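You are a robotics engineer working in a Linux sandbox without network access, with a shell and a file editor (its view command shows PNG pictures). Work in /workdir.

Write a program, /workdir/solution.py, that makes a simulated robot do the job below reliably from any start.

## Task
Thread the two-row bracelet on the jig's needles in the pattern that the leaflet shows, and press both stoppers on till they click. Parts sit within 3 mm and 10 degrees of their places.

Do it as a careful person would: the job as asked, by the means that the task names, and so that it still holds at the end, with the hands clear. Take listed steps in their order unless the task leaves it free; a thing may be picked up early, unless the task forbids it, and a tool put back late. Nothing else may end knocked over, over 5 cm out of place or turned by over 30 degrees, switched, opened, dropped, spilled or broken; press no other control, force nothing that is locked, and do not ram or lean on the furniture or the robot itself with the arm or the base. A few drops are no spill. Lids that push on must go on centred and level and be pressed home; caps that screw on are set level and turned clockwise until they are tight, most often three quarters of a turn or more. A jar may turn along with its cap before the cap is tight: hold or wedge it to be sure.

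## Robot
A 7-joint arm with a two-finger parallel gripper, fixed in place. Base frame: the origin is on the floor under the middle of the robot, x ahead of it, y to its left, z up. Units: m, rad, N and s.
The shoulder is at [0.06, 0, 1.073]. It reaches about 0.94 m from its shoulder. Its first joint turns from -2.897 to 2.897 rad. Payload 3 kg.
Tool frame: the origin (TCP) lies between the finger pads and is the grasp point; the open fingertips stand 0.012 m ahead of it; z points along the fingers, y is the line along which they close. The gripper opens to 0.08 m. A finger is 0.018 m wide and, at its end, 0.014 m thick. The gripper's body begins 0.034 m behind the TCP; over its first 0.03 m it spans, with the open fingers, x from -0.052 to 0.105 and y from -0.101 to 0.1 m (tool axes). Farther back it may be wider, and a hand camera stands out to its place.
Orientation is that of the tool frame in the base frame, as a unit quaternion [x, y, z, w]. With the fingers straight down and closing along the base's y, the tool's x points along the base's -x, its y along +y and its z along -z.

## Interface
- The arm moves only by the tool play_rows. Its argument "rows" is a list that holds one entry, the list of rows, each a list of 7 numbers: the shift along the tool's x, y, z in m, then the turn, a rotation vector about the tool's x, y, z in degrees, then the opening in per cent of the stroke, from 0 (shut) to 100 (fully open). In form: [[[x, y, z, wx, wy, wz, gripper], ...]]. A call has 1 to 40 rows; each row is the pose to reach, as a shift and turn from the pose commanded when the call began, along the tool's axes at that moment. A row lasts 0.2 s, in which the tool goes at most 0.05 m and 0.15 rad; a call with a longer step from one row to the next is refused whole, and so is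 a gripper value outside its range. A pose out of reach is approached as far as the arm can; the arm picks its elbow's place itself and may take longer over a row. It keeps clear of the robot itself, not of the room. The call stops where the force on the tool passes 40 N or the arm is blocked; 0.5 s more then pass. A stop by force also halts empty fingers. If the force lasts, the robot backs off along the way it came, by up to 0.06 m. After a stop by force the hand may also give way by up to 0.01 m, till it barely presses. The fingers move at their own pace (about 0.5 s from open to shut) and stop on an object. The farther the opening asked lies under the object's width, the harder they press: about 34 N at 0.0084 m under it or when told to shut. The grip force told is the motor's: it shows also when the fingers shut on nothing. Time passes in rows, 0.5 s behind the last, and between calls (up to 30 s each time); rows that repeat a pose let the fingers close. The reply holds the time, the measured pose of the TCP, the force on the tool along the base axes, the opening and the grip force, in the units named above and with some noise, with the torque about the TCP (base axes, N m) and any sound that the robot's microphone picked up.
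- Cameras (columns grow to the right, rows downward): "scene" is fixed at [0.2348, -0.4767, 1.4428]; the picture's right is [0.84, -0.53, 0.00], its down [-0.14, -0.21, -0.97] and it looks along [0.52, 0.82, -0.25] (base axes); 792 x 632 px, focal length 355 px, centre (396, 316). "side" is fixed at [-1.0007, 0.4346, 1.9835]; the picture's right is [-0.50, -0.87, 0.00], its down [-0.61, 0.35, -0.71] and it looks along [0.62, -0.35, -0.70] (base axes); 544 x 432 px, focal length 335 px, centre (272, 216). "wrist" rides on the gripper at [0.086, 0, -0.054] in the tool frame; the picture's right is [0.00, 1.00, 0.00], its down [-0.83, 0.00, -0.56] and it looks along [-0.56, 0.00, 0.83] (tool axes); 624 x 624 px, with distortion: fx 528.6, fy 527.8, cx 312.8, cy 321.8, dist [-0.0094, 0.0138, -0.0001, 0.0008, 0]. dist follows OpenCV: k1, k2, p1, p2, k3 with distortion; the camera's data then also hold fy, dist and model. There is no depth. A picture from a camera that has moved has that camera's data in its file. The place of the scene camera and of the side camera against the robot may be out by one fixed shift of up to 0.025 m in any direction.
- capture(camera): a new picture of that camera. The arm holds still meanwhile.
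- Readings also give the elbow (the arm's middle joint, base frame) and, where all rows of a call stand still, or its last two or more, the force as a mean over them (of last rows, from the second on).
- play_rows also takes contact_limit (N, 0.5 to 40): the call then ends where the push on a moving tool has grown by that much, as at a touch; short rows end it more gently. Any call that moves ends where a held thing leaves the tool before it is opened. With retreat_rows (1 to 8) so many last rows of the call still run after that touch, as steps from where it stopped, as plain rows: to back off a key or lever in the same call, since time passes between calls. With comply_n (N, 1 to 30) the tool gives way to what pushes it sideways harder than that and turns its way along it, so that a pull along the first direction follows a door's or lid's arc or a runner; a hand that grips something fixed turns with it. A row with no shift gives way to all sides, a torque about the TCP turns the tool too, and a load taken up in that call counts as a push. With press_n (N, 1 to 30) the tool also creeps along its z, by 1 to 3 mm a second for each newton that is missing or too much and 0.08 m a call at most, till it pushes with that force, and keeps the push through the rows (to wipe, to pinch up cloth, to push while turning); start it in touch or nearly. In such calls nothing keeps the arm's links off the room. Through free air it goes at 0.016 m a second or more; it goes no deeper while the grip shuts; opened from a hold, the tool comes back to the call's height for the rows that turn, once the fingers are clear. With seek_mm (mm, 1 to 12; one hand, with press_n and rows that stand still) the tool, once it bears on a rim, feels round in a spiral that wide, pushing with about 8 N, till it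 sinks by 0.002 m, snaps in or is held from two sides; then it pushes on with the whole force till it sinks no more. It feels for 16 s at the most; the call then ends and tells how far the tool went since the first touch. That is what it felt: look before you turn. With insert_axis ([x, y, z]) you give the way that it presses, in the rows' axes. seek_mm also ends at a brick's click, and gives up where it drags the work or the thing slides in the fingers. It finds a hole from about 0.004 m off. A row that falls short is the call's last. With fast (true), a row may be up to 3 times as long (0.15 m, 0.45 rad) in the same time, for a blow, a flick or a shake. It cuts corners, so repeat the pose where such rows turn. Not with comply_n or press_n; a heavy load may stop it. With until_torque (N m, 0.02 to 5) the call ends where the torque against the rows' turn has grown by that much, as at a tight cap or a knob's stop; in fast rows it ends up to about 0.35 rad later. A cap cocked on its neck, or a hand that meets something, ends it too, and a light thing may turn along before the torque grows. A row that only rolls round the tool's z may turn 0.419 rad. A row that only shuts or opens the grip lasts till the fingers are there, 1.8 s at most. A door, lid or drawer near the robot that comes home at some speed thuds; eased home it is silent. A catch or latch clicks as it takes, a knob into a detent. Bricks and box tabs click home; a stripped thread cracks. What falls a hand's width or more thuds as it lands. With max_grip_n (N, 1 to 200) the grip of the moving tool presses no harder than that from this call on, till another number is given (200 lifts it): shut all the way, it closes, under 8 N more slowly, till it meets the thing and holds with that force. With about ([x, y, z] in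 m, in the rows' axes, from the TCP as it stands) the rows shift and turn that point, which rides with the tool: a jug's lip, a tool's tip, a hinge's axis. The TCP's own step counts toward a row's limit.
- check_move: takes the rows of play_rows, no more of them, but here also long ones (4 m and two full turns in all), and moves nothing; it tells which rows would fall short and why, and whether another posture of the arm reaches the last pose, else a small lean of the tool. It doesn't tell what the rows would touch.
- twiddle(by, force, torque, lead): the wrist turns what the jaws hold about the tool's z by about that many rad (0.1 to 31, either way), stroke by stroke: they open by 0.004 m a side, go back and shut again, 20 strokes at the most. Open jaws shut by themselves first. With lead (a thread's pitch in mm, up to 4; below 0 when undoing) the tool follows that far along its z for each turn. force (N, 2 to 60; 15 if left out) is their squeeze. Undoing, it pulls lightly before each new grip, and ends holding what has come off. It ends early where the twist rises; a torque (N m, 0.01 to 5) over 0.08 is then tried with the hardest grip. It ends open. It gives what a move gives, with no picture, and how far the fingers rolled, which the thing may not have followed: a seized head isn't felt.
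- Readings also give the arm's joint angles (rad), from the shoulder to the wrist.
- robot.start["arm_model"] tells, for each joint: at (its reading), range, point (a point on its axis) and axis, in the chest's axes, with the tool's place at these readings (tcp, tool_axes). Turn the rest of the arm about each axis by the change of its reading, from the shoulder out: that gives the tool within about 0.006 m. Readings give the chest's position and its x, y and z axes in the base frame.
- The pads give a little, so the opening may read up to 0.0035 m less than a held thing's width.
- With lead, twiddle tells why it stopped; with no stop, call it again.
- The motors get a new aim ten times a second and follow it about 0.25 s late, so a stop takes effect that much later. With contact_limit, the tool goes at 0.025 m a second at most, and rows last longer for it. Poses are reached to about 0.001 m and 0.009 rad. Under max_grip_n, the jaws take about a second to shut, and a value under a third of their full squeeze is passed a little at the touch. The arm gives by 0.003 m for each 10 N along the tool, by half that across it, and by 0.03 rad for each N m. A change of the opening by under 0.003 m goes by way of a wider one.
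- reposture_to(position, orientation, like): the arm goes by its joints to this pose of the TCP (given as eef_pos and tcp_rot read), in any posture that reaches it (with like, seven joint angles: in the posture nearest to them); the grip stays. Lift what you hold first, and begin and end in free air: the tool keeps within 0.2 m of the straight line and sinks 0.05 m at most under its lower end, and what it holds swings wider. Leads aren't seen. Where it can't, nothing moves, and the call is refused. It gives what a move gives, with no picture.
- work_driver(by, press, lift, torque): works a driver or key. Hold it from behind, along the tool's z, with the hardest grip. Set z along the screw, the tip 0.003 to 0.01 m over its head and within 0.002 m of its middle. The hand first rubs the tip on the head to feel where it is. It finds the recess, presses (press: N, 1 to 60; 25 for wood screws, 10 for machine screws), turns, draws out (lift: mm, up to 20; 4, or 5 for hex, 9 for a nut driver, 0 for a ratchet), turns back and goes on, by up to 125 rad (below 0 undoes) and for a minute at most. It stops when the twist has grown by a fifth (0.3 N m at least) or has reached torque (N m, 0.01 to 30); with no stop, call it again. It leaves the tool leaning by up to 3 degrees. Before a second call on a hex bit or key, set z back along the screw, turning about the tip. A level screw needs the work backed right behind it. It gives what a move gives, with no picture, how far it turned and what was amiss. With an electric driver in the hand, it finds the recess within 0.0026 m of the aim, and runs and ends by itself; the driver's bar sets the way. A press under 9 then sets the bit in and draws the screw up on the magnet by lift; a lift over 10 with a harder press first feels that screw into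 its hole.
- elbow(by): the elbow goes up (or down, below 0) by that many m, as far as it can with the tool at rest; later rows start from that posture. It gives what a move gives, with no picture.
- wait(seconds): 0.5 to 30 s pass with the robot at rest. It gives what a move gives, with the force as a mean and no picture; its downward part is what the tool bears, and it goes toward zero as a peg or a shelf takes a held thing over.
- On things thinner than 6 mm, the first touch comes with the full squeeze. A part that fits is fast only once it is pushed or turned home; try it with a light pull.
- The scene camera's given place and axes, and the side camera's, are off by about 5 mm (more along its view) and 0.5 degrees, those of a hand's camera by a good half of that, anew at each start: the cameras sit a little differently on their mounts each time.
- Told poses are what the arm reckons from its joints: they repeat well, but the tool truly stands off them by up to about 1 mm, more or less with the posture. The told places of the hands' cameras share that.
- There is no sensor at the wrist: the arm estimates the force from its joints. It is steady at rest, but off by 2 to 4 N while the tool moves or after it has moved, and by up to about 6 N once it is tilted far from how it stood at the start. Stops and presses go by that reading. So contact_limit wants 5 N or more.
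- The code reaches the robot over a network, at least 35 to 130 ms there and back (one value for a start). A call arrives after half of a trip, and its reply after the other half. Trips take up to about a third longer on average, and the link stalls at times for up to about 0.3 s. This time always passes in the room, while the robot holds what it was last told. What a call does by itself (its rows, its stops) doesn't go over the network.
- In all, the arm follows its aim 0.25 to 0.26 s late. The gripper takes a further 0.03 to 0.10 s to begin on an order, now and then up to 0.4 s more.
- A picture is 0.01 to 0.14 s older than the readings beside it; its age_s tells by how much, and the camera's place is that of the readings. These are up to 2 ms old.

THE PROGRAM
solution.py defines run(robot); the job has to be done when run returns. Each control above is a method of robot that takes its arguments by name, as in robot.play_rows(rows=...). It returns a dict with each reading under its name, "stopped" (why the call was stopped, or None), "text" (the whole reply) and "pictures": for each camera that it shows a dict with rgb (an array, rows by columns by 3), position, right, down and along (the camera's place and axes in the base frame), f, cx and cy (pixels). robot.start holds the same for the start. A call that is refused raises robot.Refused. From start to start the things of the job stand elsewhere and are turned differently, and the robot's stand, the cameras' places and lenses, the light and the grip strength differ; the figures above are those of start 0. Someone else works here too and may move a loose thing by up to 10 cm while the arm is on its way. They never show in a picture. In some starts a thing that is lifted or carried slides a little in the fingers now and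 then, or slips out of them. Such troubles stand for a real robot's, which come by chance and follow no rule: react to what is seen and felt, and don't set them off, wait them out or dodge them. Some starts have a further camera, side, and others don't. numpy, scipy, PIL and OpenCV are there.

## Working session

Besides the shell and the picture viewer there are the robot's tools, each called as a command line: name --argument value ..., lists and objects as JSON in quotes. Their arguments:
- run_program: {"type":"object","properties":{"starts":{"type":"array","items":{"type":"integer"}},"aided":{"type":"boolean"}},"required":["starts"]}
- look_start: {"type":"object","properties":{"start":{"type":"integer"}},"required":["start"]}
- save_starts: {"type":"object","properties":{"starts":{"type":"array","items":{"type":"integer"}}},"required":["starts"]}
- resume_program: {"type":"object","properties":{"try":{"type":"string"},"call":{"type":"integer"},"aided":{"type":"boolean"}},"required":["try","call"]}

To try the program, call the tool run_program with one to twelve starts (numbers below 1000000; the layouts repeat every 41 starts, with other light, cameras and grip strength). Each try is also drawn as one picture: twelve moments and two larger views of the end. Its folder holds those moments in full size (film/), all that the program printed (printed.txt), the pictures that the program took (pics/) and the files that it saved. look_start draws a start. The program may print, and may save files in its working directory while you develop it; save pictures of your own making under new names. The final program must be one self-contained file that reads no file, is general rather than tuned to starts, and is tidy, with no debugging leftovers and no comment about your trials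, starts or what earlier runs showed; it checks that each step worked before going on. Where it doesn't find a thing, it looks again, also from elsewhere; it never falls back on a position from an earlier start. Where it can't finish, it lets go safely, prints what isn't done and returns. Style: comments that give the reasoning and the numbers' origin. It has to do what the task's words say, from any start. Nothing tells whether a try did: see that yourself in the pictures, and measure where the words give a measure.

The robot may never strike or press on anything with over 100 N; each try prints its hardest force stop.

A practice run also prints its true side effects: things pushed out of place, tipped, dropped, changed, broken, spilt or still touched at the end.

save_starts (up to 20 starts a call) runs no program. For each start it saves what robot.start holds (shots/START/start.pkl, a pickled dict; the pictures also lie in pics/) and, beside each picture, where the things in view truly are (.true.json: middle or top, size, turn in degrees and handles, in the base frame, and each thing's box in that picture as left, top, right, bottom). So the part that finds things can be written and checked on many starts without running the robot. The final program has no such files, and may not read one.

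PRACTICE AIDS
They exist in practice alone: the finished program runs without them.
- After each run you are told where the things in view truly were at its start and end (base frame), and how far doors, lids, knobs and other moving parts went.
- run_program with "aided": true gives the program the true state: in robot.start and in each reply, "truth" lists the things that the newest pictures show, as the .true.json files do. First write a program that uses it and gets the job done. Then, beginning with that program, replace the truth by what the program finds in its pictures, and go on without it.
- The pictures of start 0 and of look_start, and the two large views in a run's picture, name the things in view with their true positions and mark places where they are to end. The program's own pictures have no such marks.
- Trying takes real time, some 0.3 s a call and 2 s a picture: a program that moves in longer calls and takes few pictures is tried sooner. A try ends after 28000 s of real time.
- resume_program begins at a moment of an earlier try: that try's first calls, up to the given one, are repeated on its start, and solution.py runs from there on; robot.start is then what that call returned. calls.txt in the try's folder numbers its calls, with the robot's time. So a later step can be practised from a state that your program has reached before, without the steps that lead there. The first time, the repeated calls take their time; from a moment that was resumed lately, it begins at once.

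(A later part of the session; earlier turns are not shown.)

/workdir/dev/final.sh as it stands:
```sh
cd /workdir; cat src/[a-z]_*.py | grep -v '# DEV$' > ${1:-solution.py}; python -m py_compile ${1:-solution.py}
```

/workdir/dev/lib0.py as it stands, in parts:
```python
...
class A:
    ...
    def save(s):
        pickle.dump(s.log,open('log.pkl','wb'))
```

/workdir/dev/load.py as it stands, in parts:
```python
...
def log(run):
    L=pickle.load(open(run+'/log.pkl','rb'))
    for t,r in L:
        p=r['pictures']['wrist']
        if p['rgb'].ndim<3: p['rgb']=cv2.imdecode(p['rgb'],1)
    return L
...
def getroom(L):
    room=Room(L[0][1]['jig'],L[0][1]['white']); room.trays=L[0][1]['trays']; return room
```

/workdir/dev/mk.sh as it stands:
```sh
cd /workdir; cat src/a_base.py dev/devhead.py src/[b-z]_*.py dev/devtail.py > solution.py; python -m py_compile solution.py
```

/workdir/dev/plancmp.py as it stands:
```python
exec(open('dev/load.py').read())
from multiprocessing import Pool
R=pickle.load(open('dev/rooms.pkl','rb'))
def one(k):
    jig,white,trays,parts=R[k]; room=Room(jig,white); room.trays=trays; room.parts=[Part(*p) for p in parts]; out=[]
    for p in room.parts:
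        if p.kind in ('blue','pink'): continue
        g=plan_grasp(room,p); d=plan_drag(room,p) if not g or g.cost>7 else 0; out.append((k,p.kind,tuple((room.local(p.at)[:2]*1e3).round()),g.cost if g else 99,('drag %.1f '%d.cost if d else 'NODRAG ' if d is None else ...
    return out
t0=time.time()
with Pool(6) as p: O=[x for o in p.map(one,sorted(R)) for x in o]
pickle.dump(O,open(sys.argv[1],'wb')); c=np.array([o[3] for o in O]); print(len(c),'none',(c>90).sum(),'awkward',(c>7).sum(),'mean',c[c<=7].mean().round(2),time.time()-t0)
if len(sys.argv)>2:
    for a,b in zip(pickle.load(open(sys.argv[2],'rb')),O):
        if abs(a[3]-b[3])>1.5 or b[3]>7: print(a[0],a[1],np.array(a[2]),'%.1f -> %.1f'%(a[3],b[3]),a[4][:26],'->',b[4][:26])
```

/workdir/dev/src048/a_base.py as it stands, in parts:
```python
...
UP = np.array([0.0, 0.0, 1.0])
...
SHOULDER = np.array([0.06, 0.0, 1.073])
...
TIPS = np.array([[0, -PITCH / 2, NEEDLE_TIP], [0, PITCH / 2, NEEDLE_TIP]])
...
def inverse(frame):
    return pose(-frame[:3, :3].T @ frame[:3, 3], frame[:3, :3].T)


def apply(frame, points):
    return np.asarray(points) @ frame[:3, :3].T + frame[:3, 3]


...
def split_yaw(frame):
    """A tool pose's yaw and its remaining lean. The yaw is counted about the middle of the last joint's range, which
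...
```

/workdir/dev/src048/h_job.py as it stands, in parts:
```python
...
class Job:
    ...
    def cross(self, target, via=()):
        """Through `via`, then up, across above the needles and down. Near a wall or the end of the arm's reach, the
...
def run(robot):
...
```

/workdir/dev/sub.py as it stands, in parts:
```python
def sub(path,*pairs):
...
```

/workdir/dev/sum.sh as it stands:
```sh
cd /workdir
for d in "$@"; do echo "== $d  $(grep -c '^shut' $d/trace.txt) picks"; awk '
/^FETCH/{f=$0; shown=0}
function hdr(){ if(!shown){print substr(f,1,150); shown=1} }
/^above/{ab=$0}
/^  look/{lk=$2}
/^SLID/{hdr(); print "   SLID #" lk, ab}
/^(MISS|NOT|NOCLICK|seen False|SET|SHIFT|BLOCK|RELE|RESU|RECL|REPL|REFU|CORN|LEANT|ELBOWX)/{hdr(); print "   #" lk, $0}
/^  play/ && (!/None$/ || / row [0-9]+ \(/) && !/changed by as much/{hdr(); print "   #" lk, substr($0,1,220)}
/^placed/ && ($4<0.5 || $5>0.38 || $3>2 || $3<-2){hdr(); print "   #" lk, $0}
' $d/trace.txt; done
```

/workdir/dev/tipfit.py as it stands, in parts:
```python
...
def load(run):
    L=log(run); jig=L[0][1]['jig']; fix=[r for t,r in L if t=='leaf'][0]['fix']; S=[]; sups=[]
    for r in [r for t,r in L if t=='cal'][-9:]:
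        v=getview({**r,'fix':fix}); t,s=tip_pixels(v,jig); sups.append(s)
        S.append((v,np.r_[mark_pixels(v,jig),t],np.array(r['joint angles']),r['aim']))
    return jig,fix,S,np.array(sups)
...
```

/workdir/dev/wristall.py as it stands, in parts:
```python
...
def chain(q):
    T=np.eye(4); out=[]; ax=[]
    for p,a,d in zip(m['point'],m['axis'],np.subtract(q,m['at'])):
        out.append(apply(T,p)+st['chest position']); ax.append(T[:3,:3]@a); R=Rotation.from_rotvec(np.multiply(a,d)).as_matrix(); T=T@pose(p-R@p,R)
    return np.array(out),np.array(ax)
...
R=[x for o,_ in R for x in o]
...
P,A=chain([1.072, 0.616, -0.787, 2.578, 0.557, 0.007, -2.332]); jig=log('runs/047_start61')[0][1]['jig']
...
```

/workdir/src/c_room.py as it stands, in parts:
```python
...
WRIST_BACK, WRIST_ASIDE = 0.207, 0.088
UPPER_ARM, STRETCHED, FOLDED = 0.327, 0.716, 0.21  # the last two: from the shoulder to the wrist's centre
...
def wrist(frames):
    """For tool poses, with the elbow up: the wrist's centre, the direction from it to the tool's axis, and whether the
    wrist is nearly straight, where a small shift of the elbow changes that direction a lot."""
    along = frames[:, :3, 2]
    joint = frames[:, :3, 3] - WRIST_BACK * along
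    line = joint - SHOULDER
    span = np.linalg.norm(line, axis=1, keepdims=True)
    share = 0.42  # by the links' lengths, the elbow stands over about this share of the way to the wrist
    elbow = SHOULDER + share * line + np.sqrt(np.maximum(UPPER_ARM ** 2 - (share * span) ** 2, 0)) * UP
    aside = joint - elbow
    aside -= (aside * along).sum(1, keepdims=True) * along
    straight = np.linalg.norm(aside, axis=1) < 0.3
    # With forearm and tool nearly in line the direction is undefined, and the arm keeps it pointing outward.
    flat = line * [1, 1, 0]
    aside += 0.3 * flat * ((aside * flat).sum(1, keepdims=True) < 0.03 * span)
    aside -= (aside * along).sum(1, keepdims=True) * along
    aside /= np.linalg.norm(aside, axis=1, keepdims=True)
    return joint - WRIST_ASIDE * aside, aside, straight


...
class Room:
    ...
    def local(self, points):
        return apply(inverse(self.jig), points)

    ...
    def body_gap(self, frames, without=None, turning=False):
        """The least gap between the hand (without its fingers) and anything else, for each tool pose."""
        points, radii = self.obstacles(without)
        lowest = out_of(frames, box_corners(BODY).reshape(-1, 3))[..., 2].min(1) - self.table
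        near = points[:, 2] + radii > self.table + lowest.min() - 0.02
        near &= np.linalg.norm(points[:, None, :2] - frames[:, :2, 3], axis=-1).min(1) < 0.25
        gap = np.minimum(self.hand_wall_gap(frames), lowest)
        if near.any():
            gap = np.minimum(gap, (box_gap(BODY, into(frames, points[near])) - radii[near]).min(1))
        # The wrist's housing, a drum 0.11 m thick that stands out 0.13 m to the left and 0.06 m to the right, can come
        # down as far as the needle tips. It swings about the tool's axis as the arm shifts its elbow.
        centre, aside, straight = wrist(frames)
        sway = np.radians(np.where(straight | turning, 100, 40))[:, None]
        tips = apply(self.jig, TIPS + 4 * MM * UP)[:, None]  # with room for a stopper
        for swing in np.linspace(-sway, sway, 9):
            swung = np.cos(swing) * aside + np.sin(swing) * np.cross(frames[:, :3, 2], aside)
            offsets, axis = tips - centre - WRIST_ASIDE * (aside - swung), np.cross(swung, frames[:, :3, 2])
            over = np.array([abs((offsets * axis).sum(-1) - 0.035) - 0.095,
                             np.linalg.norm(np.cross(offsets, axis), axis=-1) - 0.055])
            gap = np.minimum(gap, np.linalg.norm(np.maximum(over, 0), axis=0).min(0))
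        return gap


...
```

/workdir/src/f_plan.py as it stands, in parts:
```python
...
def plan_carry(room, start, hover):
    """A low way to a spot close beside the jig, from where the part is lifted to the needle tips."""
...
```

```bash
cd /workdir && cat > dev/wrist3.py <<'EOF'
exec(open('dev/wristall.py').read().split('def one')[0])
def bend(f):
    along=f[:3,2]; joint=f[:3,3]-WRIST_BACK*along; line=joint-SHOULDER; span=np.linalg.norm(line)
    elbow=SHOULDER+0.42*line+np.sqrt(max(UPPER_ARM**2-(0.42*span)**2,0))*UP
    a=joint-elbow; a-=a@along*along
    return np.linalg.norm(a)*np.sign(a@(line*[1,1,0]))
def one(run):
    try: L=pickle.load(open(run+'/log.pkl','rb')); jig=L[0][1]['jig']
    except Exception: return []
    out=[]
    for i,(t,r) in enumerate(L):
        if t.endswith(('down',)):
            f=r['aim']; c,a,_=wrist(f[None]); P,A=chain(r['joint angles'])
            true=f[:3,3]-WRIST_BACK*f[:3,2]-P[5]; true-=true@f[:3,2]*f[:3,2]; true/=np.linalg.norm(true)
            ax=np.cross(true,f[:3,2]); g=1
            for tip in apply(jig,TIPS):
                o=tip-P[5]; over=np.array([abs(o@ax-0.035)-0.095,np.linalg.norm(np.cross(o,ax))-0.052]); g=min(g,np.linalg.norm(np.maximum(over,0))+min(over.max(),0))
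            loc=apply(inverse(jig),f[:3,3])
            out.append((int(run[5:8]),int(run.split('start')[1]),i,np.degrees(np.arccos(min(1,-f[2,2]))),bend(f),np.degrees(np.arctan2(np.cross(a[0],true)@f[:3,2],a[0]@true)),r['joint angles'][2],g*1e3,*(loc[:2]*1e3)))
    return out
with Pool(6) as p: R=np.array([x for o in p.map(one,[r for r in sorted(glob.glob('runs/0*')) if int(r[5:8])>=30]) for x in o])
np.save('/tmp/w3.npy',R)
lev=R[R[:,3]<4]; near=lev[np.hypot(lev[:,8],lev[:,9])<200]
print(len(R),len(lev),len(near))
e=[-1,0,.1,.14,.18,.22,.26,.3,.35,.5]
for name,S in (('level near',near),('level',lev),('lean',R[R[:,3]>4])):
  print(name)
  for lo,hi in zip(e,e[1:]):
    a=S[(S[:,4]>=lo)&(S[:,4]<hi)]
    if len(a): print(lo,hi,len(a),np.percentile(abs(a[:,5]),[50,90,99,100]).round())
np.set_printoptions(precision=2,suppress=True)
print(R[np.argsort(R[:,7])[:16]])
EOF
python dev/wrist3.py
```

```text
1740 1356 458
level near
0.18 0.22 76 [21. 46. 60. 62.]
0.22 0.26 214 [12. 28. 42. 52.]
0.26 0.3 106 [13. 27. 35. 36.]
0.3 0.35 49 [ 9. 21. 22. 22.]
0.35 0.5 13 [ 7. 12. 18. 19.]
level
0.18 0.22 112 [25. 51. 61. 62.]
0.22 0.26 296 [13. 31. 51. 57.]
0.26 0.3 228 [12. 28. 35. 43.]
0.3 0.35 257 [11. 23. 29. 32.]
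0.35 0.5 463 [ 9. 20. 27. 29.]
lean
0 0.1 7 [ 89. 108. 112. 113.]
0.1 0.14 15 [74. 79. 81. 81.]
0.14 0.18 21 [40. 69. 76. 77.]
0.18 0.22 17 [24. 39. 42. 42.]
0.22 0.26 34 [16. 38. 53. 54.]
0.26 0.3 40 [16. 29. 35. 37.]
0.3 0.35 77 [11. 24. 29. 29.]
0.35 0.5 173 [10. 19. 26. 29.]
[[  40.    150.    124.      0.11    0.29   27.18   -0.43    5.32   31.07  -97.81]
 [  32.     85.     98.      8.13    0.33  -28.61    0.52   10.27   18.9    84.  ]
 [  47.    126.     94.      7.81    0.34  -26.71    0.48   10.74   18.96   84.06]
 [  30.     44.     95.      7.89    0.33  -23.89    0.38   10.98   19.24   84.42]
 [  33.     97.     33.      0.12    0.28   21.35   -0.31   11.29  -20.92 -177.61]
 [  30.     44.     73.      7.97    0.36   24.6    -0.55   12.13    4.64  -91.84]
 [  44.    123.    128.      0.08    0.37    2.35   -0.06   12.77   37.55 -145.32]
 [  44.    107.    115.      8.11    0.33    6.75   -0.2    15.92   43.64 -103.05]
 [  44.    109.    110.      0.22    0.29   16.06   -0.22   16.73   29.22  -97.63]
 [  31.     62.    122.      0.16    0.28    5.65   -0.07   17.89   38.21 -111.01]
 [  32.     62.    111.      0.14    0.28    5.67   -0.07   18.06   37.3  -111.1 ]
 [  31.     58.    116.      7.6     0.29   32.04   -0.51   18.43  -15.95  -88.43]
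 [  44.    103.    108.      0.28    0.28    5.16   -0.07   18.75   38.62 -110.98]
 [  31.     60.    104.      8.11    0.34   15.64   -0.17   18.84   -0.8   -87.07]
 [  47.    127.     98.      8.02    0.3   -23.31    0.23   20.13    4.08   96.36]
 [  30.     48.     77.      0.2     0.32    4.47   -0.07   20.26    4.02  -90.6 ]]
```

```bash
cd /workdir && cat > /tmp/e.py <<'EOF'
exec(open('dev/sub.py').read())
sub('c_room.py',
 ('''    """For tool poses, with the elbow up: the wrist's centre, the direction from it to the tool's axis, and whether the
    wrist is nearly straight, where a small shift of the elbow changes that direction a lot."""''',
  '''    """For tool poses, with the elbow up: the wrist's centre, the direction from it to the tool's axis, and by how many
    rad that direction may be out, as the arm may put its elbow 0.2 m to either side."""'''),
 ('''    straight = np.linalg.norm(aside, axis=1) < 0.3
''','''    sway = 0.2 / np.maximum(np.linalg.norm(aside, axis=1, keepdims=True), 0.1)
'''),
 ('''aside, aside, straight
''','''aside, aside, sway
'''),
 ('''        # down as far as the needle tips. It swings about the tool's axis as the arm shifts its elbow.
        centre, aside, straight = wrist(frames)
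        sway = np.radians(np.where(straight | turning, 100, 40))[:, None]
''','''        # down as far as the needle tips. It swings about the tool's axis as the arm shifts its elbow, and may swing
        # all the way while the hand is `turning`.
        centre, aside, sway = wrist(frames)
        sway = np.maximum(sway, 2.0 * turning)
'''))
EOF
python /tmp/e.py; python dev/plancmp.py /tmp/sc.pkl /tmp/s40.pkl | cut -c1-130
cat > /tmp/t61.py <<'EOF'
exec(open('dev/load.py').read())
L=log('runs/047_start61'); room=getroom(L)
for i in range(70,76): print(i,L[i][0],room.local(L[i][1]['aim'][:3,3])*1e3)
room.stack=0.08
via=plan_carry(room,L[73][1]['aim'],L[74][1]['aim']); print([room.local(v[:3,3])*1e3 for v in via],[split_yaw(v)[0]-room.yaw for v in via])
EOF
python /tmp/t61.py
```

```text
560 none 6 awkward 12 mean 0.91 124.74689674377441
0 end [  75. -185.] 7.6 -> 8.1 drag 2.1 yaw=80 pitch=0 sk -> drag 2.1 yaw=-100 pitch=8 
0 cream [157. 315.] 99.0 -> 99.0 drag 6.0  -> drag 6.0 
2 spacer [  57. -262.] 10.8 -> 10.8 drag 2.6 yaw=78 pitch=28 s -> drag 2.6 yaw=78 pitch=28 s
3 spacer [-56. -20.] 99.0 -> 99.0 drag 3.6  -> drag 3.6 
5 cream [10. 72.] 8.9 -> 8.9 drag 3.2 yaw=-0 pitch=40 s -> drag 3.2 yaw=-0 pitch=40 s
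5 teal [ 99. 401.] 7.4 -> 7.4 drag 5.6 yaw=130 pitch=32  -> drag 5.6 yaw=130 pitch=32 
11 teal [-90. 379.] 99.0 -> 99.0 drag 1.4  -> drag 1.4 
16 orange [-90. 191.] 99.0 -> 99.0 drag 0.8  -> drag 0.8 
19 spacer [  52. -367.] 99.0 -> 99.0 drag 3.5  -> drag 3.5 
22 spacer [-22. -74.] 10.2 -> 9.0 drag 4.9 yaw=-36 pitch=0 s -> drag 4.9 yaw=-36 pitch=0 s
22 teal [-15.  70.] 10.4 -> 6.8 drag 3.0 yaw=-170 pitch=-1 -> yaw=-175 pitch=0 skew=0 w=
23 end [  95. -444.] 7.6 -> 7.6 drag 4.2 yaw=-150 pitch=-1 -> drag 4.2 yaw=-150 pitch=-1
26 teal [ 63. 378.] 99.0 -> 99.0 drag 0.8  -> drag 0.8 
70 orange_front [-51.     0.55 216.69]
71 spacer_look [ 160.68 -246.74  116.71]
72 spacer_down [ 164.82 -249.45   16.67]
73 spacer_shut [ 164.82 -249.45   16.57]
74 above [ -0.31  -2.82 196.61]
75 spacer_front [-42.84  -1.04 222.92]
[] []
```

```bash
cd /workdir && sh dev/mk.sh && sh dev/final.sh dev/final.py && awk 'length>120' dev/final.py; wc -l dev/final.py; grep -n "info\|trace\|LOG\|before" dev/final.py; cat dev/devhead.py dev/devtail.py
```

```text
1632 dev/final.py
852:        # A fallen part is righted by leaning the hand the other way before it is set down. It drops on its face from
1352:        # A stretched arm gives 4 mm before the touch is felt; the thinnest part is 8 mm high.
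1449:        arm.move(raised(arm.aim, 0.7 * MM))  # takes the load off before the fingers open
1540:        """Presses a stopper with the shut fingertips, for when it slides in the grip before it clicks."""
import pickle, sys, time
LOG = []
TRACE = open("trace.txt", "w", buffering=1)
np.set_printoptions(precision=2, suppress=True, linewidth=200)
def trace(*a): print(*a, file=TRACE)
def dump():
    out = []
    for tag, r in LOG:
        r = dict(r); p = dict(r["pictures"]["wrist"]); p["rgb"] = cv2.imencode(".jpg", np.asarray(p["rgb"]), [cv2.IMWRITE_JPEG_QUALITY, 97, cv2.IMWRITE_JPEG_SAMPLING_FACTOR, cv2.IMWRITE_JPEG_SAMPLING_FACTOR_444])[1]
        r["pictures"] = {"wrist": p}; out.append((tag, r))
    pickle.dump(out, open("log.pkl", "wb"))
def tagof():
    f = sys._getframe(2); v = f.f_locals; name = f.f_code.co_name
    kind = v.get("kind") or getattr(v.get("held") or v.get("part") or getattr(v.get("grasp"), "part", None), "kind", "")
    name = {"find_jig": "search", "calibrate": "cal", "read_pattern": "leaf", "survey": "sur", "check": {"approach": "look"}.get(f.f_back.f_code.co_name, "drag"), "straddle": "down", "measure_held": "shut", "follow_slide": "above", "in_place": "front"}.get(name, name)
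    return f"{kind}_{name}" if kind else name


_run = run
def run(robot):
    try:
        _run(robot)
    finally:
        dump()
```

run_program --starts '[61,167,212,172,177,180,186,187]' --aided true

```text
start 61: the program ran to its end; ended at 673 s after 484 calls; force stops 0; side effects: none; picture: runs/049_start61/film.png
truly, at the start (base frame, m): end bar middle [0.484, -0.093, 0.749], turned -114.0 degrees; teal barrel bead middle [0.281, 0.363, 0.747], turned -123.0 degrees; cream barrel bead middle [0.313, 0.285, 0.747], turned -24.0 degrees; spacer bar middle [0.389, -0.226, 0.744], turned -144.0 degrees; cream barrel bead middle [0.408, 0.518, 0.751], turned 156.0 degrees; orange barrel bead middle [0.294, 0.502, 0.747], turned -116.0 degrees; spacer bar middle [0.285, -0.03, 0.744], turned -72.0 degrees; orange barrel bead middle [0.576, 0.588, 0.747], turned 36.0 degrees; teal barrel bead middle [0.551, 0.629, 0.747], turned -143.0 degrees; teal barrel bead middle [0.336, 0.656, 0.747], turned 147.0 degrees; orange barrel bead middle [0.419, 0.653, 0.747], turned -101.0 degrees; spacer bar middle [0.365, -0.1, 0.748], turned -26.0 degrees; orange barrel bead middle [0.586, 0.523, 0.747], turned -59.0 degrees; cream barrel bead middle [0.345, 0.533, 0.751], turned -20.0 degrees; spacer bar middle [0.594, -0.036, 0.744], turned 158.0 degrees; cream barrel bead middle [0.281, 0.587, 0.747], turned -158.0 degrees
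truly, at the end (base frame, m): end bar middle [0.432, 0.212, 0.896], turned -90.0 degrees; cream barrel bead middle [0.432, 0.202, 0.861], turned -34.0 degrees; spacer bar middle [0.432, 0.212, 0.789], turned -90.0 degrees; orange barrel bead middle [0.432, 0.202, 0.838], turned 174.0 degrees; orange barrel bead middle [0.432, 0.222, 0.861], turned 80.0 degrees; teal barrel bead middle [0.433, 0.202, 0.883], turned -99.0 degrees; orange barrel bead middle [0.432, 0.202, 0.8], turned -102.0 degrees; spacer bar middle [0.432, 0.212, 0.811], turned -90.0 degrees; orange barrel bead middle [0.432, 0.222, 0.823], turned -33.0 degrees; cream barrel bead middle [0.432, 0.222, 0.883], turned -102.0 degrees; spacer bar middle [0.433, 0.213, 0.849], turned 91.0 degrees; cream barrel bead middle [0.432, 0.222, 0.8], turned -158.0 degrees; teal barrel bead middle [0.432, 0.222, 0.838], turned -114.0 degrees; end bar middle [0.432, 0.212, 0.765], turned -90.0 degrees; bead stopper middle [0.432, 0.222, 0.909], turned -109.0 degrees; bead stopper middle [0.432, 0.202, 0.909], turned -108.0 degrees
The bracelet is threaded as the leaflet shows, and both stoppers have clicked.

start 167: the program ran to its end; ended at 700 s after 488 calls; force stops 0; side effects: none; picture: runs/049_start167/film.png
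truly, at the start (base frame, m): end bar middle [0.465, -0.296, 0.745], turned -81.0 degrees; teal barrel bead middle [0.632, 0.473, 0.747], turned 165.0 degrees; cream barrel bead middle [0.629, 0.118, 0.747], turned 7.0 degrees; spacer bar middle [0.614, -0.055, 0.744], turned -36.0 degrees; cream barrel bead middle [0.526, 0.088, 0.747], turned -92.0 degrees; orange barrel bead middle [0.614, 0.211, 0.751], turned -17.0 degrees; spacer bar middle [0.553, 0.015, 0.744], turned 63.0 degrees; orange barrel bead middle [0.665, 0.238, 0.751], turned -59.0 degrees; teal barrel bead middle [0.69, 0.479, 0.747], turned -5.0 degrees; teal barrel bead middle [0.522, 0.335, 0.751], turned 129.0 degrees; orange barrel bead middle [0.466, 0.42, 0.747], turned 10.0 degrees; spacer bar middle [0.464, 0.006, 0.744], turned 48.0 degrees; orange barrel bead middle [0.486, 0.126, 0.747], turned 65.0 degrees; cream barrel bead middle [0.455, 0.356, 0.747], turned 9.0 degrees; spacer bar middle [0.659, -0.246, 0.748], turned 149.0 degrees; cream barrel bead middle [0.463, 0.07, 0.747], turned -9.0 degrees
truly, at the end (base frame, m): end bar middle [0.61, 0.036, 0.765], turned -90.0 degrees; teal barrel bead middle [0.609, 0.026, 0.823], turned -147.0 degrees; cream barrel bead middle [0.61, 0.045, 0.883], turned -14.0 degrees; spacer bar middle [0.609, 0.035, 0.849], turned 92.0 degrees; cream barrel bead middle [0.608, 0.026, 0.861], turned 3.0 degrees; orange barrel bead middle [0.61, 0.025, 0.8], turned -29.0 degrees; spacer bar middle [0.609, 0.035, 0.872], turned 90.0 degrees; orange barrel bead middle [0.609, 0.046, 0.861], turned -149.0 degrees; teal barrel bead middle [0.609, 0.026, 0.883], turned 0.0 degrees; teal barrel bead middle [0.609, 0.046, 0.838], turned 50.0 degrees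; orange barrel bead middle [0.609, 0.026, 0.838], turned -34.0 degrees; spacer bar middle [0.61, 0.036, 0.789], turned 91.0 degrees; orange barrel bead middle [0.609, 0.046, 0.823], turned 67.0 degrees; cream barrel bead middle [0.61, 0.025, 0.777], turned 19.0 degrees; spacer bar middle [0.609, 0.036, 0.811], turned 91.0 degrees; cream barrel bead middle [0.609, 0.046, 0.8], turned -14.0 degrees
The bracelet is threaded as the leaflet shows, and both stoppers have clicked.

start 212: the program ran to its end; ended at 704 s after 486 calls; force stops 0; side effects: none; picture: runs/049_start212/film.png
truly, at the start (base frame, m): end bar middle [0.18, -0.642, 0.749], turned 140.0 degrees; teal barrel bead middle [0.677, -0.064, 0.747], turned 149.0 degrees; cream barrel bead middle [0.462, -0.11, 0.747], turned 95.0 degrees; spacer bar middle [0.344, -0.473, 0.744], turned 146.0 degrees; cream barrel bead middle [0.623, -0.123, 0.751], turned 17.0 degrees; orange barrel bead middle [0.786, -0.172, 0.747], turned 67.0 degrees; spacer bar middle [0.277, -0.765, 0.744], turned -57.0 degrees; orange barrel bead middle [0.434, -0.273, 0.747], turned 86.0 degrees; teal barrel bead middle [0.358, -0.318, 0.747], turned -26.0 degrees; teal barrel bead middle [0.339, -0.375, 0.747], turned 136.0 degrees; orange barrel bead middle [0.589, -0.002, 0.747], turned 0.0 degrees; spacer bar middle [0.274, -0.37, 0.744], turned 171.0 degrees; orange barrel bead middle [0.688, -0.322, 0.747], turned 16.0 degrees; cream barrel bead middle [0.3, -0.305, 0.747], turned 22.0 degrees; spacer bar middle [0.153, -0.429, 0.744], turned 70.0 degrees; cream barrel bead middle [0.405, -0.334, 0.747], turned 134.0 degrees
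truly, at the end (base frame, m): end bar middle [0.406, -0.405, 0.896], turned -135.0 degrees; teal barrel bead middle [0.412, -0.398, 0.777], turned 151.0 degrees; cream barrel bead middle [0.413, -0.399, 0.8], turned 96.0 degrees; spacer bar middle [0.406, -0.406, 0.872], turned 45.0 degrees; cream barrel bead middle [0.399, -0.413, 0.777], turned 21.0 degrees; orange barrel bead middle [0.414, -0.399, 0.861], turned 112.0 degrees; spacer bar middle [0.406, -0.406, 0.849], turned 44.0 degrees; orange barrel bead middle [0.399, -0.413, 0.838], turned 86.0 degrees; teal barrel bead middle [0.413, -0.399, 0.838], turned 50.0 degrees; teal barrel bead middle [0.399, -0.414, 0.883], turned -134.0 degrees; orange barrel bead middle [0.399, -0.413, 0.8], turned 1.0 degrees; spacer bar middle [0.406, -0.406, 0.811], turned -135.0 degrees; orange barrel bead middle [0.413, -0.399, 0.823], turned 1.0 degrees; cream barrel bead middle [0.399, -0.413, 0.861], turned 23.0 degrees; spacer bar middle [0.405, -0.406, 0.789], turned 45.0 degrees; cream barrel bead middle [0.413, -0.398, 0.883], turned 44.0 degrees
The bracelet is threaded as the leaflet shows, and both stoppers have clicked.

start 172: the program ran to its end; ended at 716 s after 502 calls; force stops 0; side effects: none; picture: runs/049_start172/film.png
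truly, at the start (base frame, m): end bar middle [0.523, 0.388, 0.745], turned -152.0 degrees; teal barrel bead middle [-0.001, 0.487, 0.747], turned -82.0 degrees; cream barrel bead middle [0.006, 0.63, 0.751], turned -130.0 degrees; spacer bar middle [0.208, 0.397, 0.744], turned 133.0 degrees; cream barrel bead middle [0.248, 0.327, 0.747], turned -125.0 degrees; orange barrel bead middle [0.173, 0.476, 0.747], turned 162.0 degrees; spacer bar middle [0.147, 0.33, 0.744], turned 179.0 degrees; orange barrel bead middle [0.089, 0.42, 0.747], turned 40.0 degrees; teal barrel bead middle [0.043, 0.841, 0.747], turned 178.0 degrees; teal barrel bead middle [0.203, 0.284, 0.747], turned -90.0 degrees; orange barrel bead middle [0.206, 0.662, 0.747], turned 124.0 degrees; spacer bar middle [0.478, 0.216, 0.748], turned -10.0 degrees; orange barrel bead middle [0.077, 0.501, 0.751], turned 88.0 degrees; cream barrel bead middle [-0.112, 0.709, 0.747], turned 39.0 degrees; spacer bar middle [0.504, 0.159, 0.748], turned 165.0 degrees; cream barrel bead middle [0.144, 0.394, 0.747], turned 40.0 degrees
truly, at the end (base frame, m): end bar middle [0.255, 0.456, 0.896], turned 135.0 degrees; teal barrel bead middle [0.248, 0.463, 0.777], turned -81.0 degrees; cream barrel bead middle [0.262, 0.449, 0.777], turned -127.0 degrees; spacer bar middle [0.255, 0.455, 0.872], turned 134.0 degrees; cream barrel bead middle [0.263, 0.449, 0.861], turned -120.0 degrees; orange barrel bead middle [0.264, 0.448, 0.838], turned 161.0 degrees; spacer bar middle [0.256, 0.456, 0.849], turned 135.0 degrees; orange barrel bead middle [0.263, 0.449, 0.8], turned 15.0 degrees; teal barrel bead middle [0.264, 0.448, 0.883], turned -132.0 degrees; teal barrel bead middle [0.263, 0.449, 0.823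], turned -90.0 degrees; orange barrel bead middle [0.248, 0.463, 0.823], turned -176.0 degrees; spacer bar middle [0.256, 0.456, 0.789], turned -45.0 degrees; orange barrel bead middle [0.248, 0.463, 0.861], turned 158.0 degrees; cream barrel bead middle [0.248, 0.463, 0.8], turned 38.0 degrees; spacer bar middle [0.255, 0.456, 0.811], turned 135.0 degrees; cream barrel bead middle [0.248, 0.463, 0.883], turned 10.0 degrees
The bracelet is threaded as the leaflet shows, and both stoppers have clicked.

start 177: the program ran to its end; ended at 668 s after 475 calls; force stops 0; side effects: none; picture: runs/049_start177/film.png
truly, at the start (base frame, m): end bar middle [0.6, 0.234, 0.749], turned 73.0 degrees; teal barrel bead middle [0.142, 0.833, 0.747], turned 14.0 degrees; cream barrel bead middle [0.296, 0.72, 0.747], turned 153.0 degrees; spacer bar middle [0.358, 0.242, 0.744], turned 168.0 degrees; cream barrel bead middle [0.31, 0.277, 0.747], turned -161.0 degrees; orange barrel bead middle [0.333, 0.364, 0.747], turned -103.0 degrees; spacer bar middle [0.264, 0.339, 0.744], turned 16.0 degrees; orange barrel bead middle [0.237, 0.405, 0.747], turned -14.0 degrees; teal barrel bead middle [0.1, 0.722, 0.751], turned 134.0 degrees; teal barrel bead middle [0.076, 0.529, 0.747], turned -73.0 degrees; orange barrel bead middle [0.299, 0.509, 0.747], turned 44.0 degrees; spacer bar middle [0.393, 0.184, 0.744], turned -57.0 degrees; orange barrel bead middle [0.26, 0.506, 0.747], turned 125.0 degrees; cream barrel bead middle [0.082, 0.81, 0.747], turned -23.0 degrees; spacer bar middle [0.629, 0.096, 0.744], turned -138.0 degrees; cream barrel bead middle [0.268, 0.599, 0.751], turned -55.0 degrees
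truly, at the end (base frame, m): end bar middle [0.356, 0.455, 0.765], turned 136.0 degrees; teal barrel bead middle [0.363, 0.449, 0.883], turned 59.0 degrees; cream barrel bead middle [0.349, 0.462, 0.8], turned -127.0 degrees; spacer bar middle [0.355, 0.456, 0.872], turned 136.0 degrees; cream barrel bead middle [0.363, 0.449, 0.777], turned -157.0 degrees; orange barrel bead middle [0.349, 0.463, 0.823], turned -48.0 degrees; spacer bar middle [0.356, 0.455, 0.811], turned -45.0 degrees; orange barrel bead middle [0.362, 0.448, 0.8], turned -33.0 degrees; teal barrel bead middle [0.349, 0.463, 0.777], turned 134.0 degrees; teal barrel bead middle [0.363, 0.449, 0.823], turned -28.0 degrees; orange barrel bead middle [0.348, 0.463, 0.861], turned 39.0 degrees; spacer bar middle [0.356, 0.455, 0.789], turned -45.0 degrees; orange barrel bead middle [0.363, 0.448, 0.838], turned 134.0 degrees; cream barrel bead middle [0.348, 0.463, 0.883], turned 28.0 degrees; spacer bar middle [0.356, 0.456, 0.849], turned -45.0 degrees; cream barrel bead middle [0.363, 0.449, 0.861], turned -108.0 degrees
The bracelet is threaded as the leaflet shows, and both stoppers have clicked.

start 180: the program ran to its end; ended at 785 s after 501 calls; force stops 0; side effects: none; picture: runs/049_start180/film.png
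truly, at the start (base frame, m): end bar middle [0.76, -0.201, 0.745], turned 145.0 degrees; teal barrel bead middle [0.557, 0.172, 0.747], turned 116.0 degrees; cream barrel bead middle [0.613, 0.329, 0.751], turned -5.0 degrees; spacer bar middle [0.723, -0.093, 0.744], turned 51.0 degrees; cream barrel bead middle [0.74, 0.314, 0.747], turned -67.0 degrees; orange barrel bead middle [0.465, 0.068, 0.747], turned -39.0 degrees; spacer bar middle [0.525, 0.089, 0.744], turned 153.0 degrees; orange barrel bead middle [0.656, 0.462, 0.751], turned -22.0 degrees; teal barrel bead middle [0.578, 0.516, 0.751], turned 103.0 degrees; teal barrel bead middle [0.46, 0.128, 0.747], turned -79.0 degrees; orange barrel bead middle [0.519, 0.297, 0.751], turned -93.0 degrees; spacer bar middle [0.689, -0.314, 0.744], turned -173.0 degrees; orange barrel bead middle [0.749, 0.369, 0.747], turned -158.0 degrees; cream barrel bead middle [0.472, 0.22, 0.747], turned -62.0 degrees; spacer bar middle [0.593, 0.0, 0.744], turned 153.0 degrees; cream barrel bead middle [0.718, 0.526, 0.747], turned -21.0 degrees
truly, at the end (base frame, m): end bar middle [0.609, 0.106, 0.896], turned -90.0 degrees; teal barrel bead middle [0.609, 0.096, 0.883], turned -110.0 degrees; cream barrel bead middle [0.609, 0.096, 0.777], turned -6.0 degrees; spacer bar middle [0.609, 0.106, 0.811], turned 90.0 degrees; cream barrel bead middle [0.609, 0.097, 0.861], turned 14.0 degrees; orange barrel bead middle [0.61, 0.096, 0.8], turned -37.0 degrees; spacer bar middle [0.61, 0.106, 0.789], turned -90.0 degrees; orange barrel bead middle [0.609, 0.116, 0.823], turned 58.0 degrees; teal barrel bead middle [0.61, 0.116, 0.777], turned 103.0 degrees; teal barrel bead middle [0.609, 0.097, 0.823], turned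 -78.0 degrees; orange barrel bead middle [0.609, 0.117, 0.861], turned -93.0 degrees; spacer bar middle [0.61, 0.106, 0.872], turned 90.0 degrees; orange barrel bead middle [0.609, 0.096, 0.838], turned -172.0 degrees; cream barrel bead middle [0.609, 0.117, 0.8], turned -64.0 degrees; spacer bar middle [0.609, 0.107, 0.849], turned -90.0 degrees; cream barrel bead middle [0.609, 0.117, 0.883], turned 33.0 degrees
The bracelet is threaded as the leaflet shows, and both stoppers have clicked.

start 186: the program ran to its end; ended at 747 s after 502 calls; force stops 0; side effects: none; picture: runs/049_start186/film.png
truly, at the start (base frame, m): end bar middle [0.469, 0.103, 0.745], turned -117.0 degrees; teal barrel bead middle [0.594, 0.105, 0.747], turned -154.0 degrees; cream barrel bead middle [0.642, 0.139, 0.747], turned 153.0 degrees; spacer bar middle [0.588, -0.039, 0.744], turned 25.0 degrees; cream barrel bead middle [0.52, 0.349, 0.751], turned -150.0 degrees; orange barrel bead middle [0.579, 0.38, 0.751], turned 83.0 degrees; spacer bar middle [0.475, -0.109, 0.744], turned 45.0 degrees; orange barrel bead middle [0.499, 0.077, 0.747], turned 41.0 degrees; teal barrel bead middle [0.536, 0.462, 0.747], turned 105.0 degrees; teal barrel bead middle [0.471, 0.027, 0.747], turned -96.0 degrees; orange barrel bead middle [0.525, 0.127, 0.747], turned -110.0 degrees; spacer bar middle [0.511, -0.024, 0.744], turned 18.0 degrees; orange barrel bead middle [0.727, 0.46, 0.747], turned -141.0 degrees; cream barrel bead middle [0.46, 0.264, 0.747], turned -28.0 degrees; spacer bar middle [0.632, -0.409, 0.744], turned 57.0 degrees; cream barrel bead middle [0.557, 0.067, 0.747], turned 59.0 degrees
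truly, at the end (base frame, m): end bar middle [0.609, 0.036, 0.896], turned -90.0 degrees; teal barrel bead middle [0.609, 0.025, 0.883], turned -138.0 degrees; cream barrel bead middle [0.609, 0.026, 0.861], turned 138.0 degrees; spacer bar middle [0.609, 0.035, 0.872], turned 90.0 degrees; cream barrel bead middle [0.609, 0.046, 0.8], turned -65.0 degrees; orange barrel bead middle [0.609, 0.025, 0.8], turned 83.0 degrees; spacer bar middle [0.61, 0.035, 0.811], turned 90.0 degrees; orange barrel bead middle [0.609, 0.025, 0.838], turned 10.0 degrees; teal barrel bead middle [0.609, 0.046, 0.777], turned 105.0 degrees; teal barrel bead middle [0.61, 0.026, 0.823], turned -96.0 degrees; orange barrel bead middle [0.61, 0.046, 0.823], turned -110.0 degrees; spacer bar middle [0.609, 0.035, 0.789], turned 90.0 degrees; orange barrel bead middle [0.609, 0.046, 0.861], turned -97.0 degrees; cream barrel bead middle [0.609, 0.026, 0.777], turned -28.0 degrees; spacer bar middle [0.609, 0.036, 0.849], turned 90.0 degrees; cream barrel bead middle [0.609, 0.046, 0.883], turned 153.0 degrees
The bracelet is threaded as the leaflet shows, and both stoppers have clicked.

start 187: the program ran to its end; ended at 732 s after 504 calls; force stops 0; side effects: none; picture: runs/049_start187/film.png
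truly, at the start (base frame, m): end bar middle [0.634, -0.102, 0.745], turned -10.0 degrees; teal barrel bead middle [0.391, 0.197, 0.747], turned -17.0 degrees; cream barrel bead middle [0.447, 0.465, 0.751], turned -117.0 degrees; spacer bar middle [0.4, 0.105, 0.744], turned -177.0 degrees; cream barrel bead middle [0.37, 0.575, 0.747], turned -53.0 degrees; orange barrel bead middle [0.496, 0.498, 0.751], turned -146.0 degrees; spacer bar middle [0.514, -0.068, 0.748], turned 29.0 degrees; orange barrel bead middle [0.371, 0.441, 0.747], turned 169.0 degrees; teal barrel bead middle [0.416, 0.16, 0.747], turned 110.0 degrees; teal barrel bead middle [0.44, 0.518, 0.751], turned -142.0 degrees; orange barrel bead middle [0.471, 0.588, 0.747], turned 95.0 degrees; spacer bar middle [0.367, -0.028, 0.744], turned 28.0 degrees; orange barrel bead middle [0.509, 0.457, 0.751], turned 111.0 degrees; cream barrel bead middle [0.583, 0.571, 0.747], turned -148.0 degrees; spacer bar middle [0.483, 0.046, 0.744], turned 143.0 degrees; cream barrel bead middle [0.521, 0.555, 0.747], turned 35.0 degrees
truly, at the end (base frame, m): end bar middle [0.503, 0.141, 0.765], turned 90.0 degrees; teal barrel bead middle [0.503, 0.152, 0.777], turned -30.0 degrees; cream barrel bead middle [0.504, 0.132, 0.861], turned -89.0 degrees; spacer bar middle [0.503, 0.141, 0.789], turned -90.0 degrees; spacer bar middle [0.503, 0.141, 0.811], turned 91.0 degrees; orange barrel bead middle [0.503, 0.151, 0.861], turned 89.0 degrees; teal barrel bead middle [0.503, 0.151, 0.838], turned -160.0 degrees; teal barrel bead middle [0.503, 0.131, 0.823], turned -142.0 degrees; orange barrel bead middle [0.503, 0.131, 0.838], turned 96.0 degrees; spacer bar middle [0.503, 0.141, 0.849], turned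 90.0 degrees; cream barrel bead middle [0.503, 0.151, 0.883], turned -109.0 degrees; spacer bar middle [0.503, 0.141, 0.872], turned -90.0 degrees; cream barrel bead middle [0.503, 0.151, 0.8], turned 35.0 degrees; teal barrel bead middle [0.503, 0.132, 0.883], turned 172.0 degrees; end bar middle [0.503, 0.141, 0.896], turned -90.0 degrees; bead stopper middle [0.503, 0.151, 0.909], turned -113.0 degrees
The bracelet is threaded as the leaflet shows, and both stoppers have clicked.
```

```bash
cd /workdir && sh dev/sum.sh runs/049_* | grep -v '^FETCH\|SLID' | cut -c1-190; grep -h "^felt" runs/049_*/trace.txt; grep -c "^carry None" runs/049_*/trace.txt
```

```text
== runs/049_start167  20 picks
   #85 SHIFT spacer [-56.19 -19.85   4.  ] [-47.63 -27.5    0.  ]
== runs/049_start172  20 picks

   #1   play 9 [ 528.5  531.8 1039.9] [ 2.7 -0.1 -0.1] [-0.2, 0.7, -0.4] 0.0799 13.4  row 9 (row 9: the arm is stretched; short by 0.004 m and 0.0 rad) None
   #1   play 1 [ 528.5  531.8 1039.9] [3.1 0.1 0.7] [-0.1, 0.5, -0.3] 0.0799 15.1  row 1 (row 1: the arm is stretched; short by 0.004 m and 0.0 rad) None
   #1   play 1 [ 528.5  531.8 1039.9] [3.3 0.1 0.7] [-0.3, 0.6, -0.3] 0.0799 16.7  row 1 (row 1: the arm is stretched; short by 0.003 m and 0.0 rad) None
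== runs/049_start177  20 picks
== runs/049_start180  20 picks
   #75 SHIFT orange [-90.34 190.58  11.42] [25.98 15.    0.  ]
   #87 SHIFT spacer [  79.87 -421.76    4.  ] [-55.   0.   0.]
== runs/049_start186  20 picks
   #85 SHIFT spacer [-21.67 -74.63   4.  ] [-55.   0.   0.]
   #88 seen False [-68.42 -74.63   4.  ] 0.82 0.92 True
   #98 SHIFT teal [-15.75  69.44   7.43] [-15.    25.98   0.  ]
== runs/049_start187  20 picks
   #27 BLOCK gone [-0.   -0.08 -0.15] 0.02
   #62 placed teal -2.4 0.89 0.17
   #102 SHIFT end [  98.48 -443.24    5.  ] [-90.   0.   0.]
== runs/049_start212  20 picks
   #81 CORNERED [-2.806, 0.253, 1.883, 2.546, -0.45, 0.45, 0.215]
== runs/049_start61  20 picks
   #101 BLOCK 1.0
felt 740.4 seen 739.93
felt 740.3 seen 739.02
felt 740.5 seen 736.22
felt 741.0 seen 743.72
felt 740.2 seen 742.65
felt 741.2 seen 746.37
felt 740.3 seen 743.63
felt 739.9 seen 744.66
runs/049_start167/trace.txt:2
runs/049_start172/trace.txt:4
runs/049_start177/trace.txt:2
runs/049_start180/trace.txt:0
runs/049_start186/trace.txt:3
runs/049_start187/trace.txt:3
runs/049_start212/trace.txt:4
runs/049_start61/trace.txt:4
```

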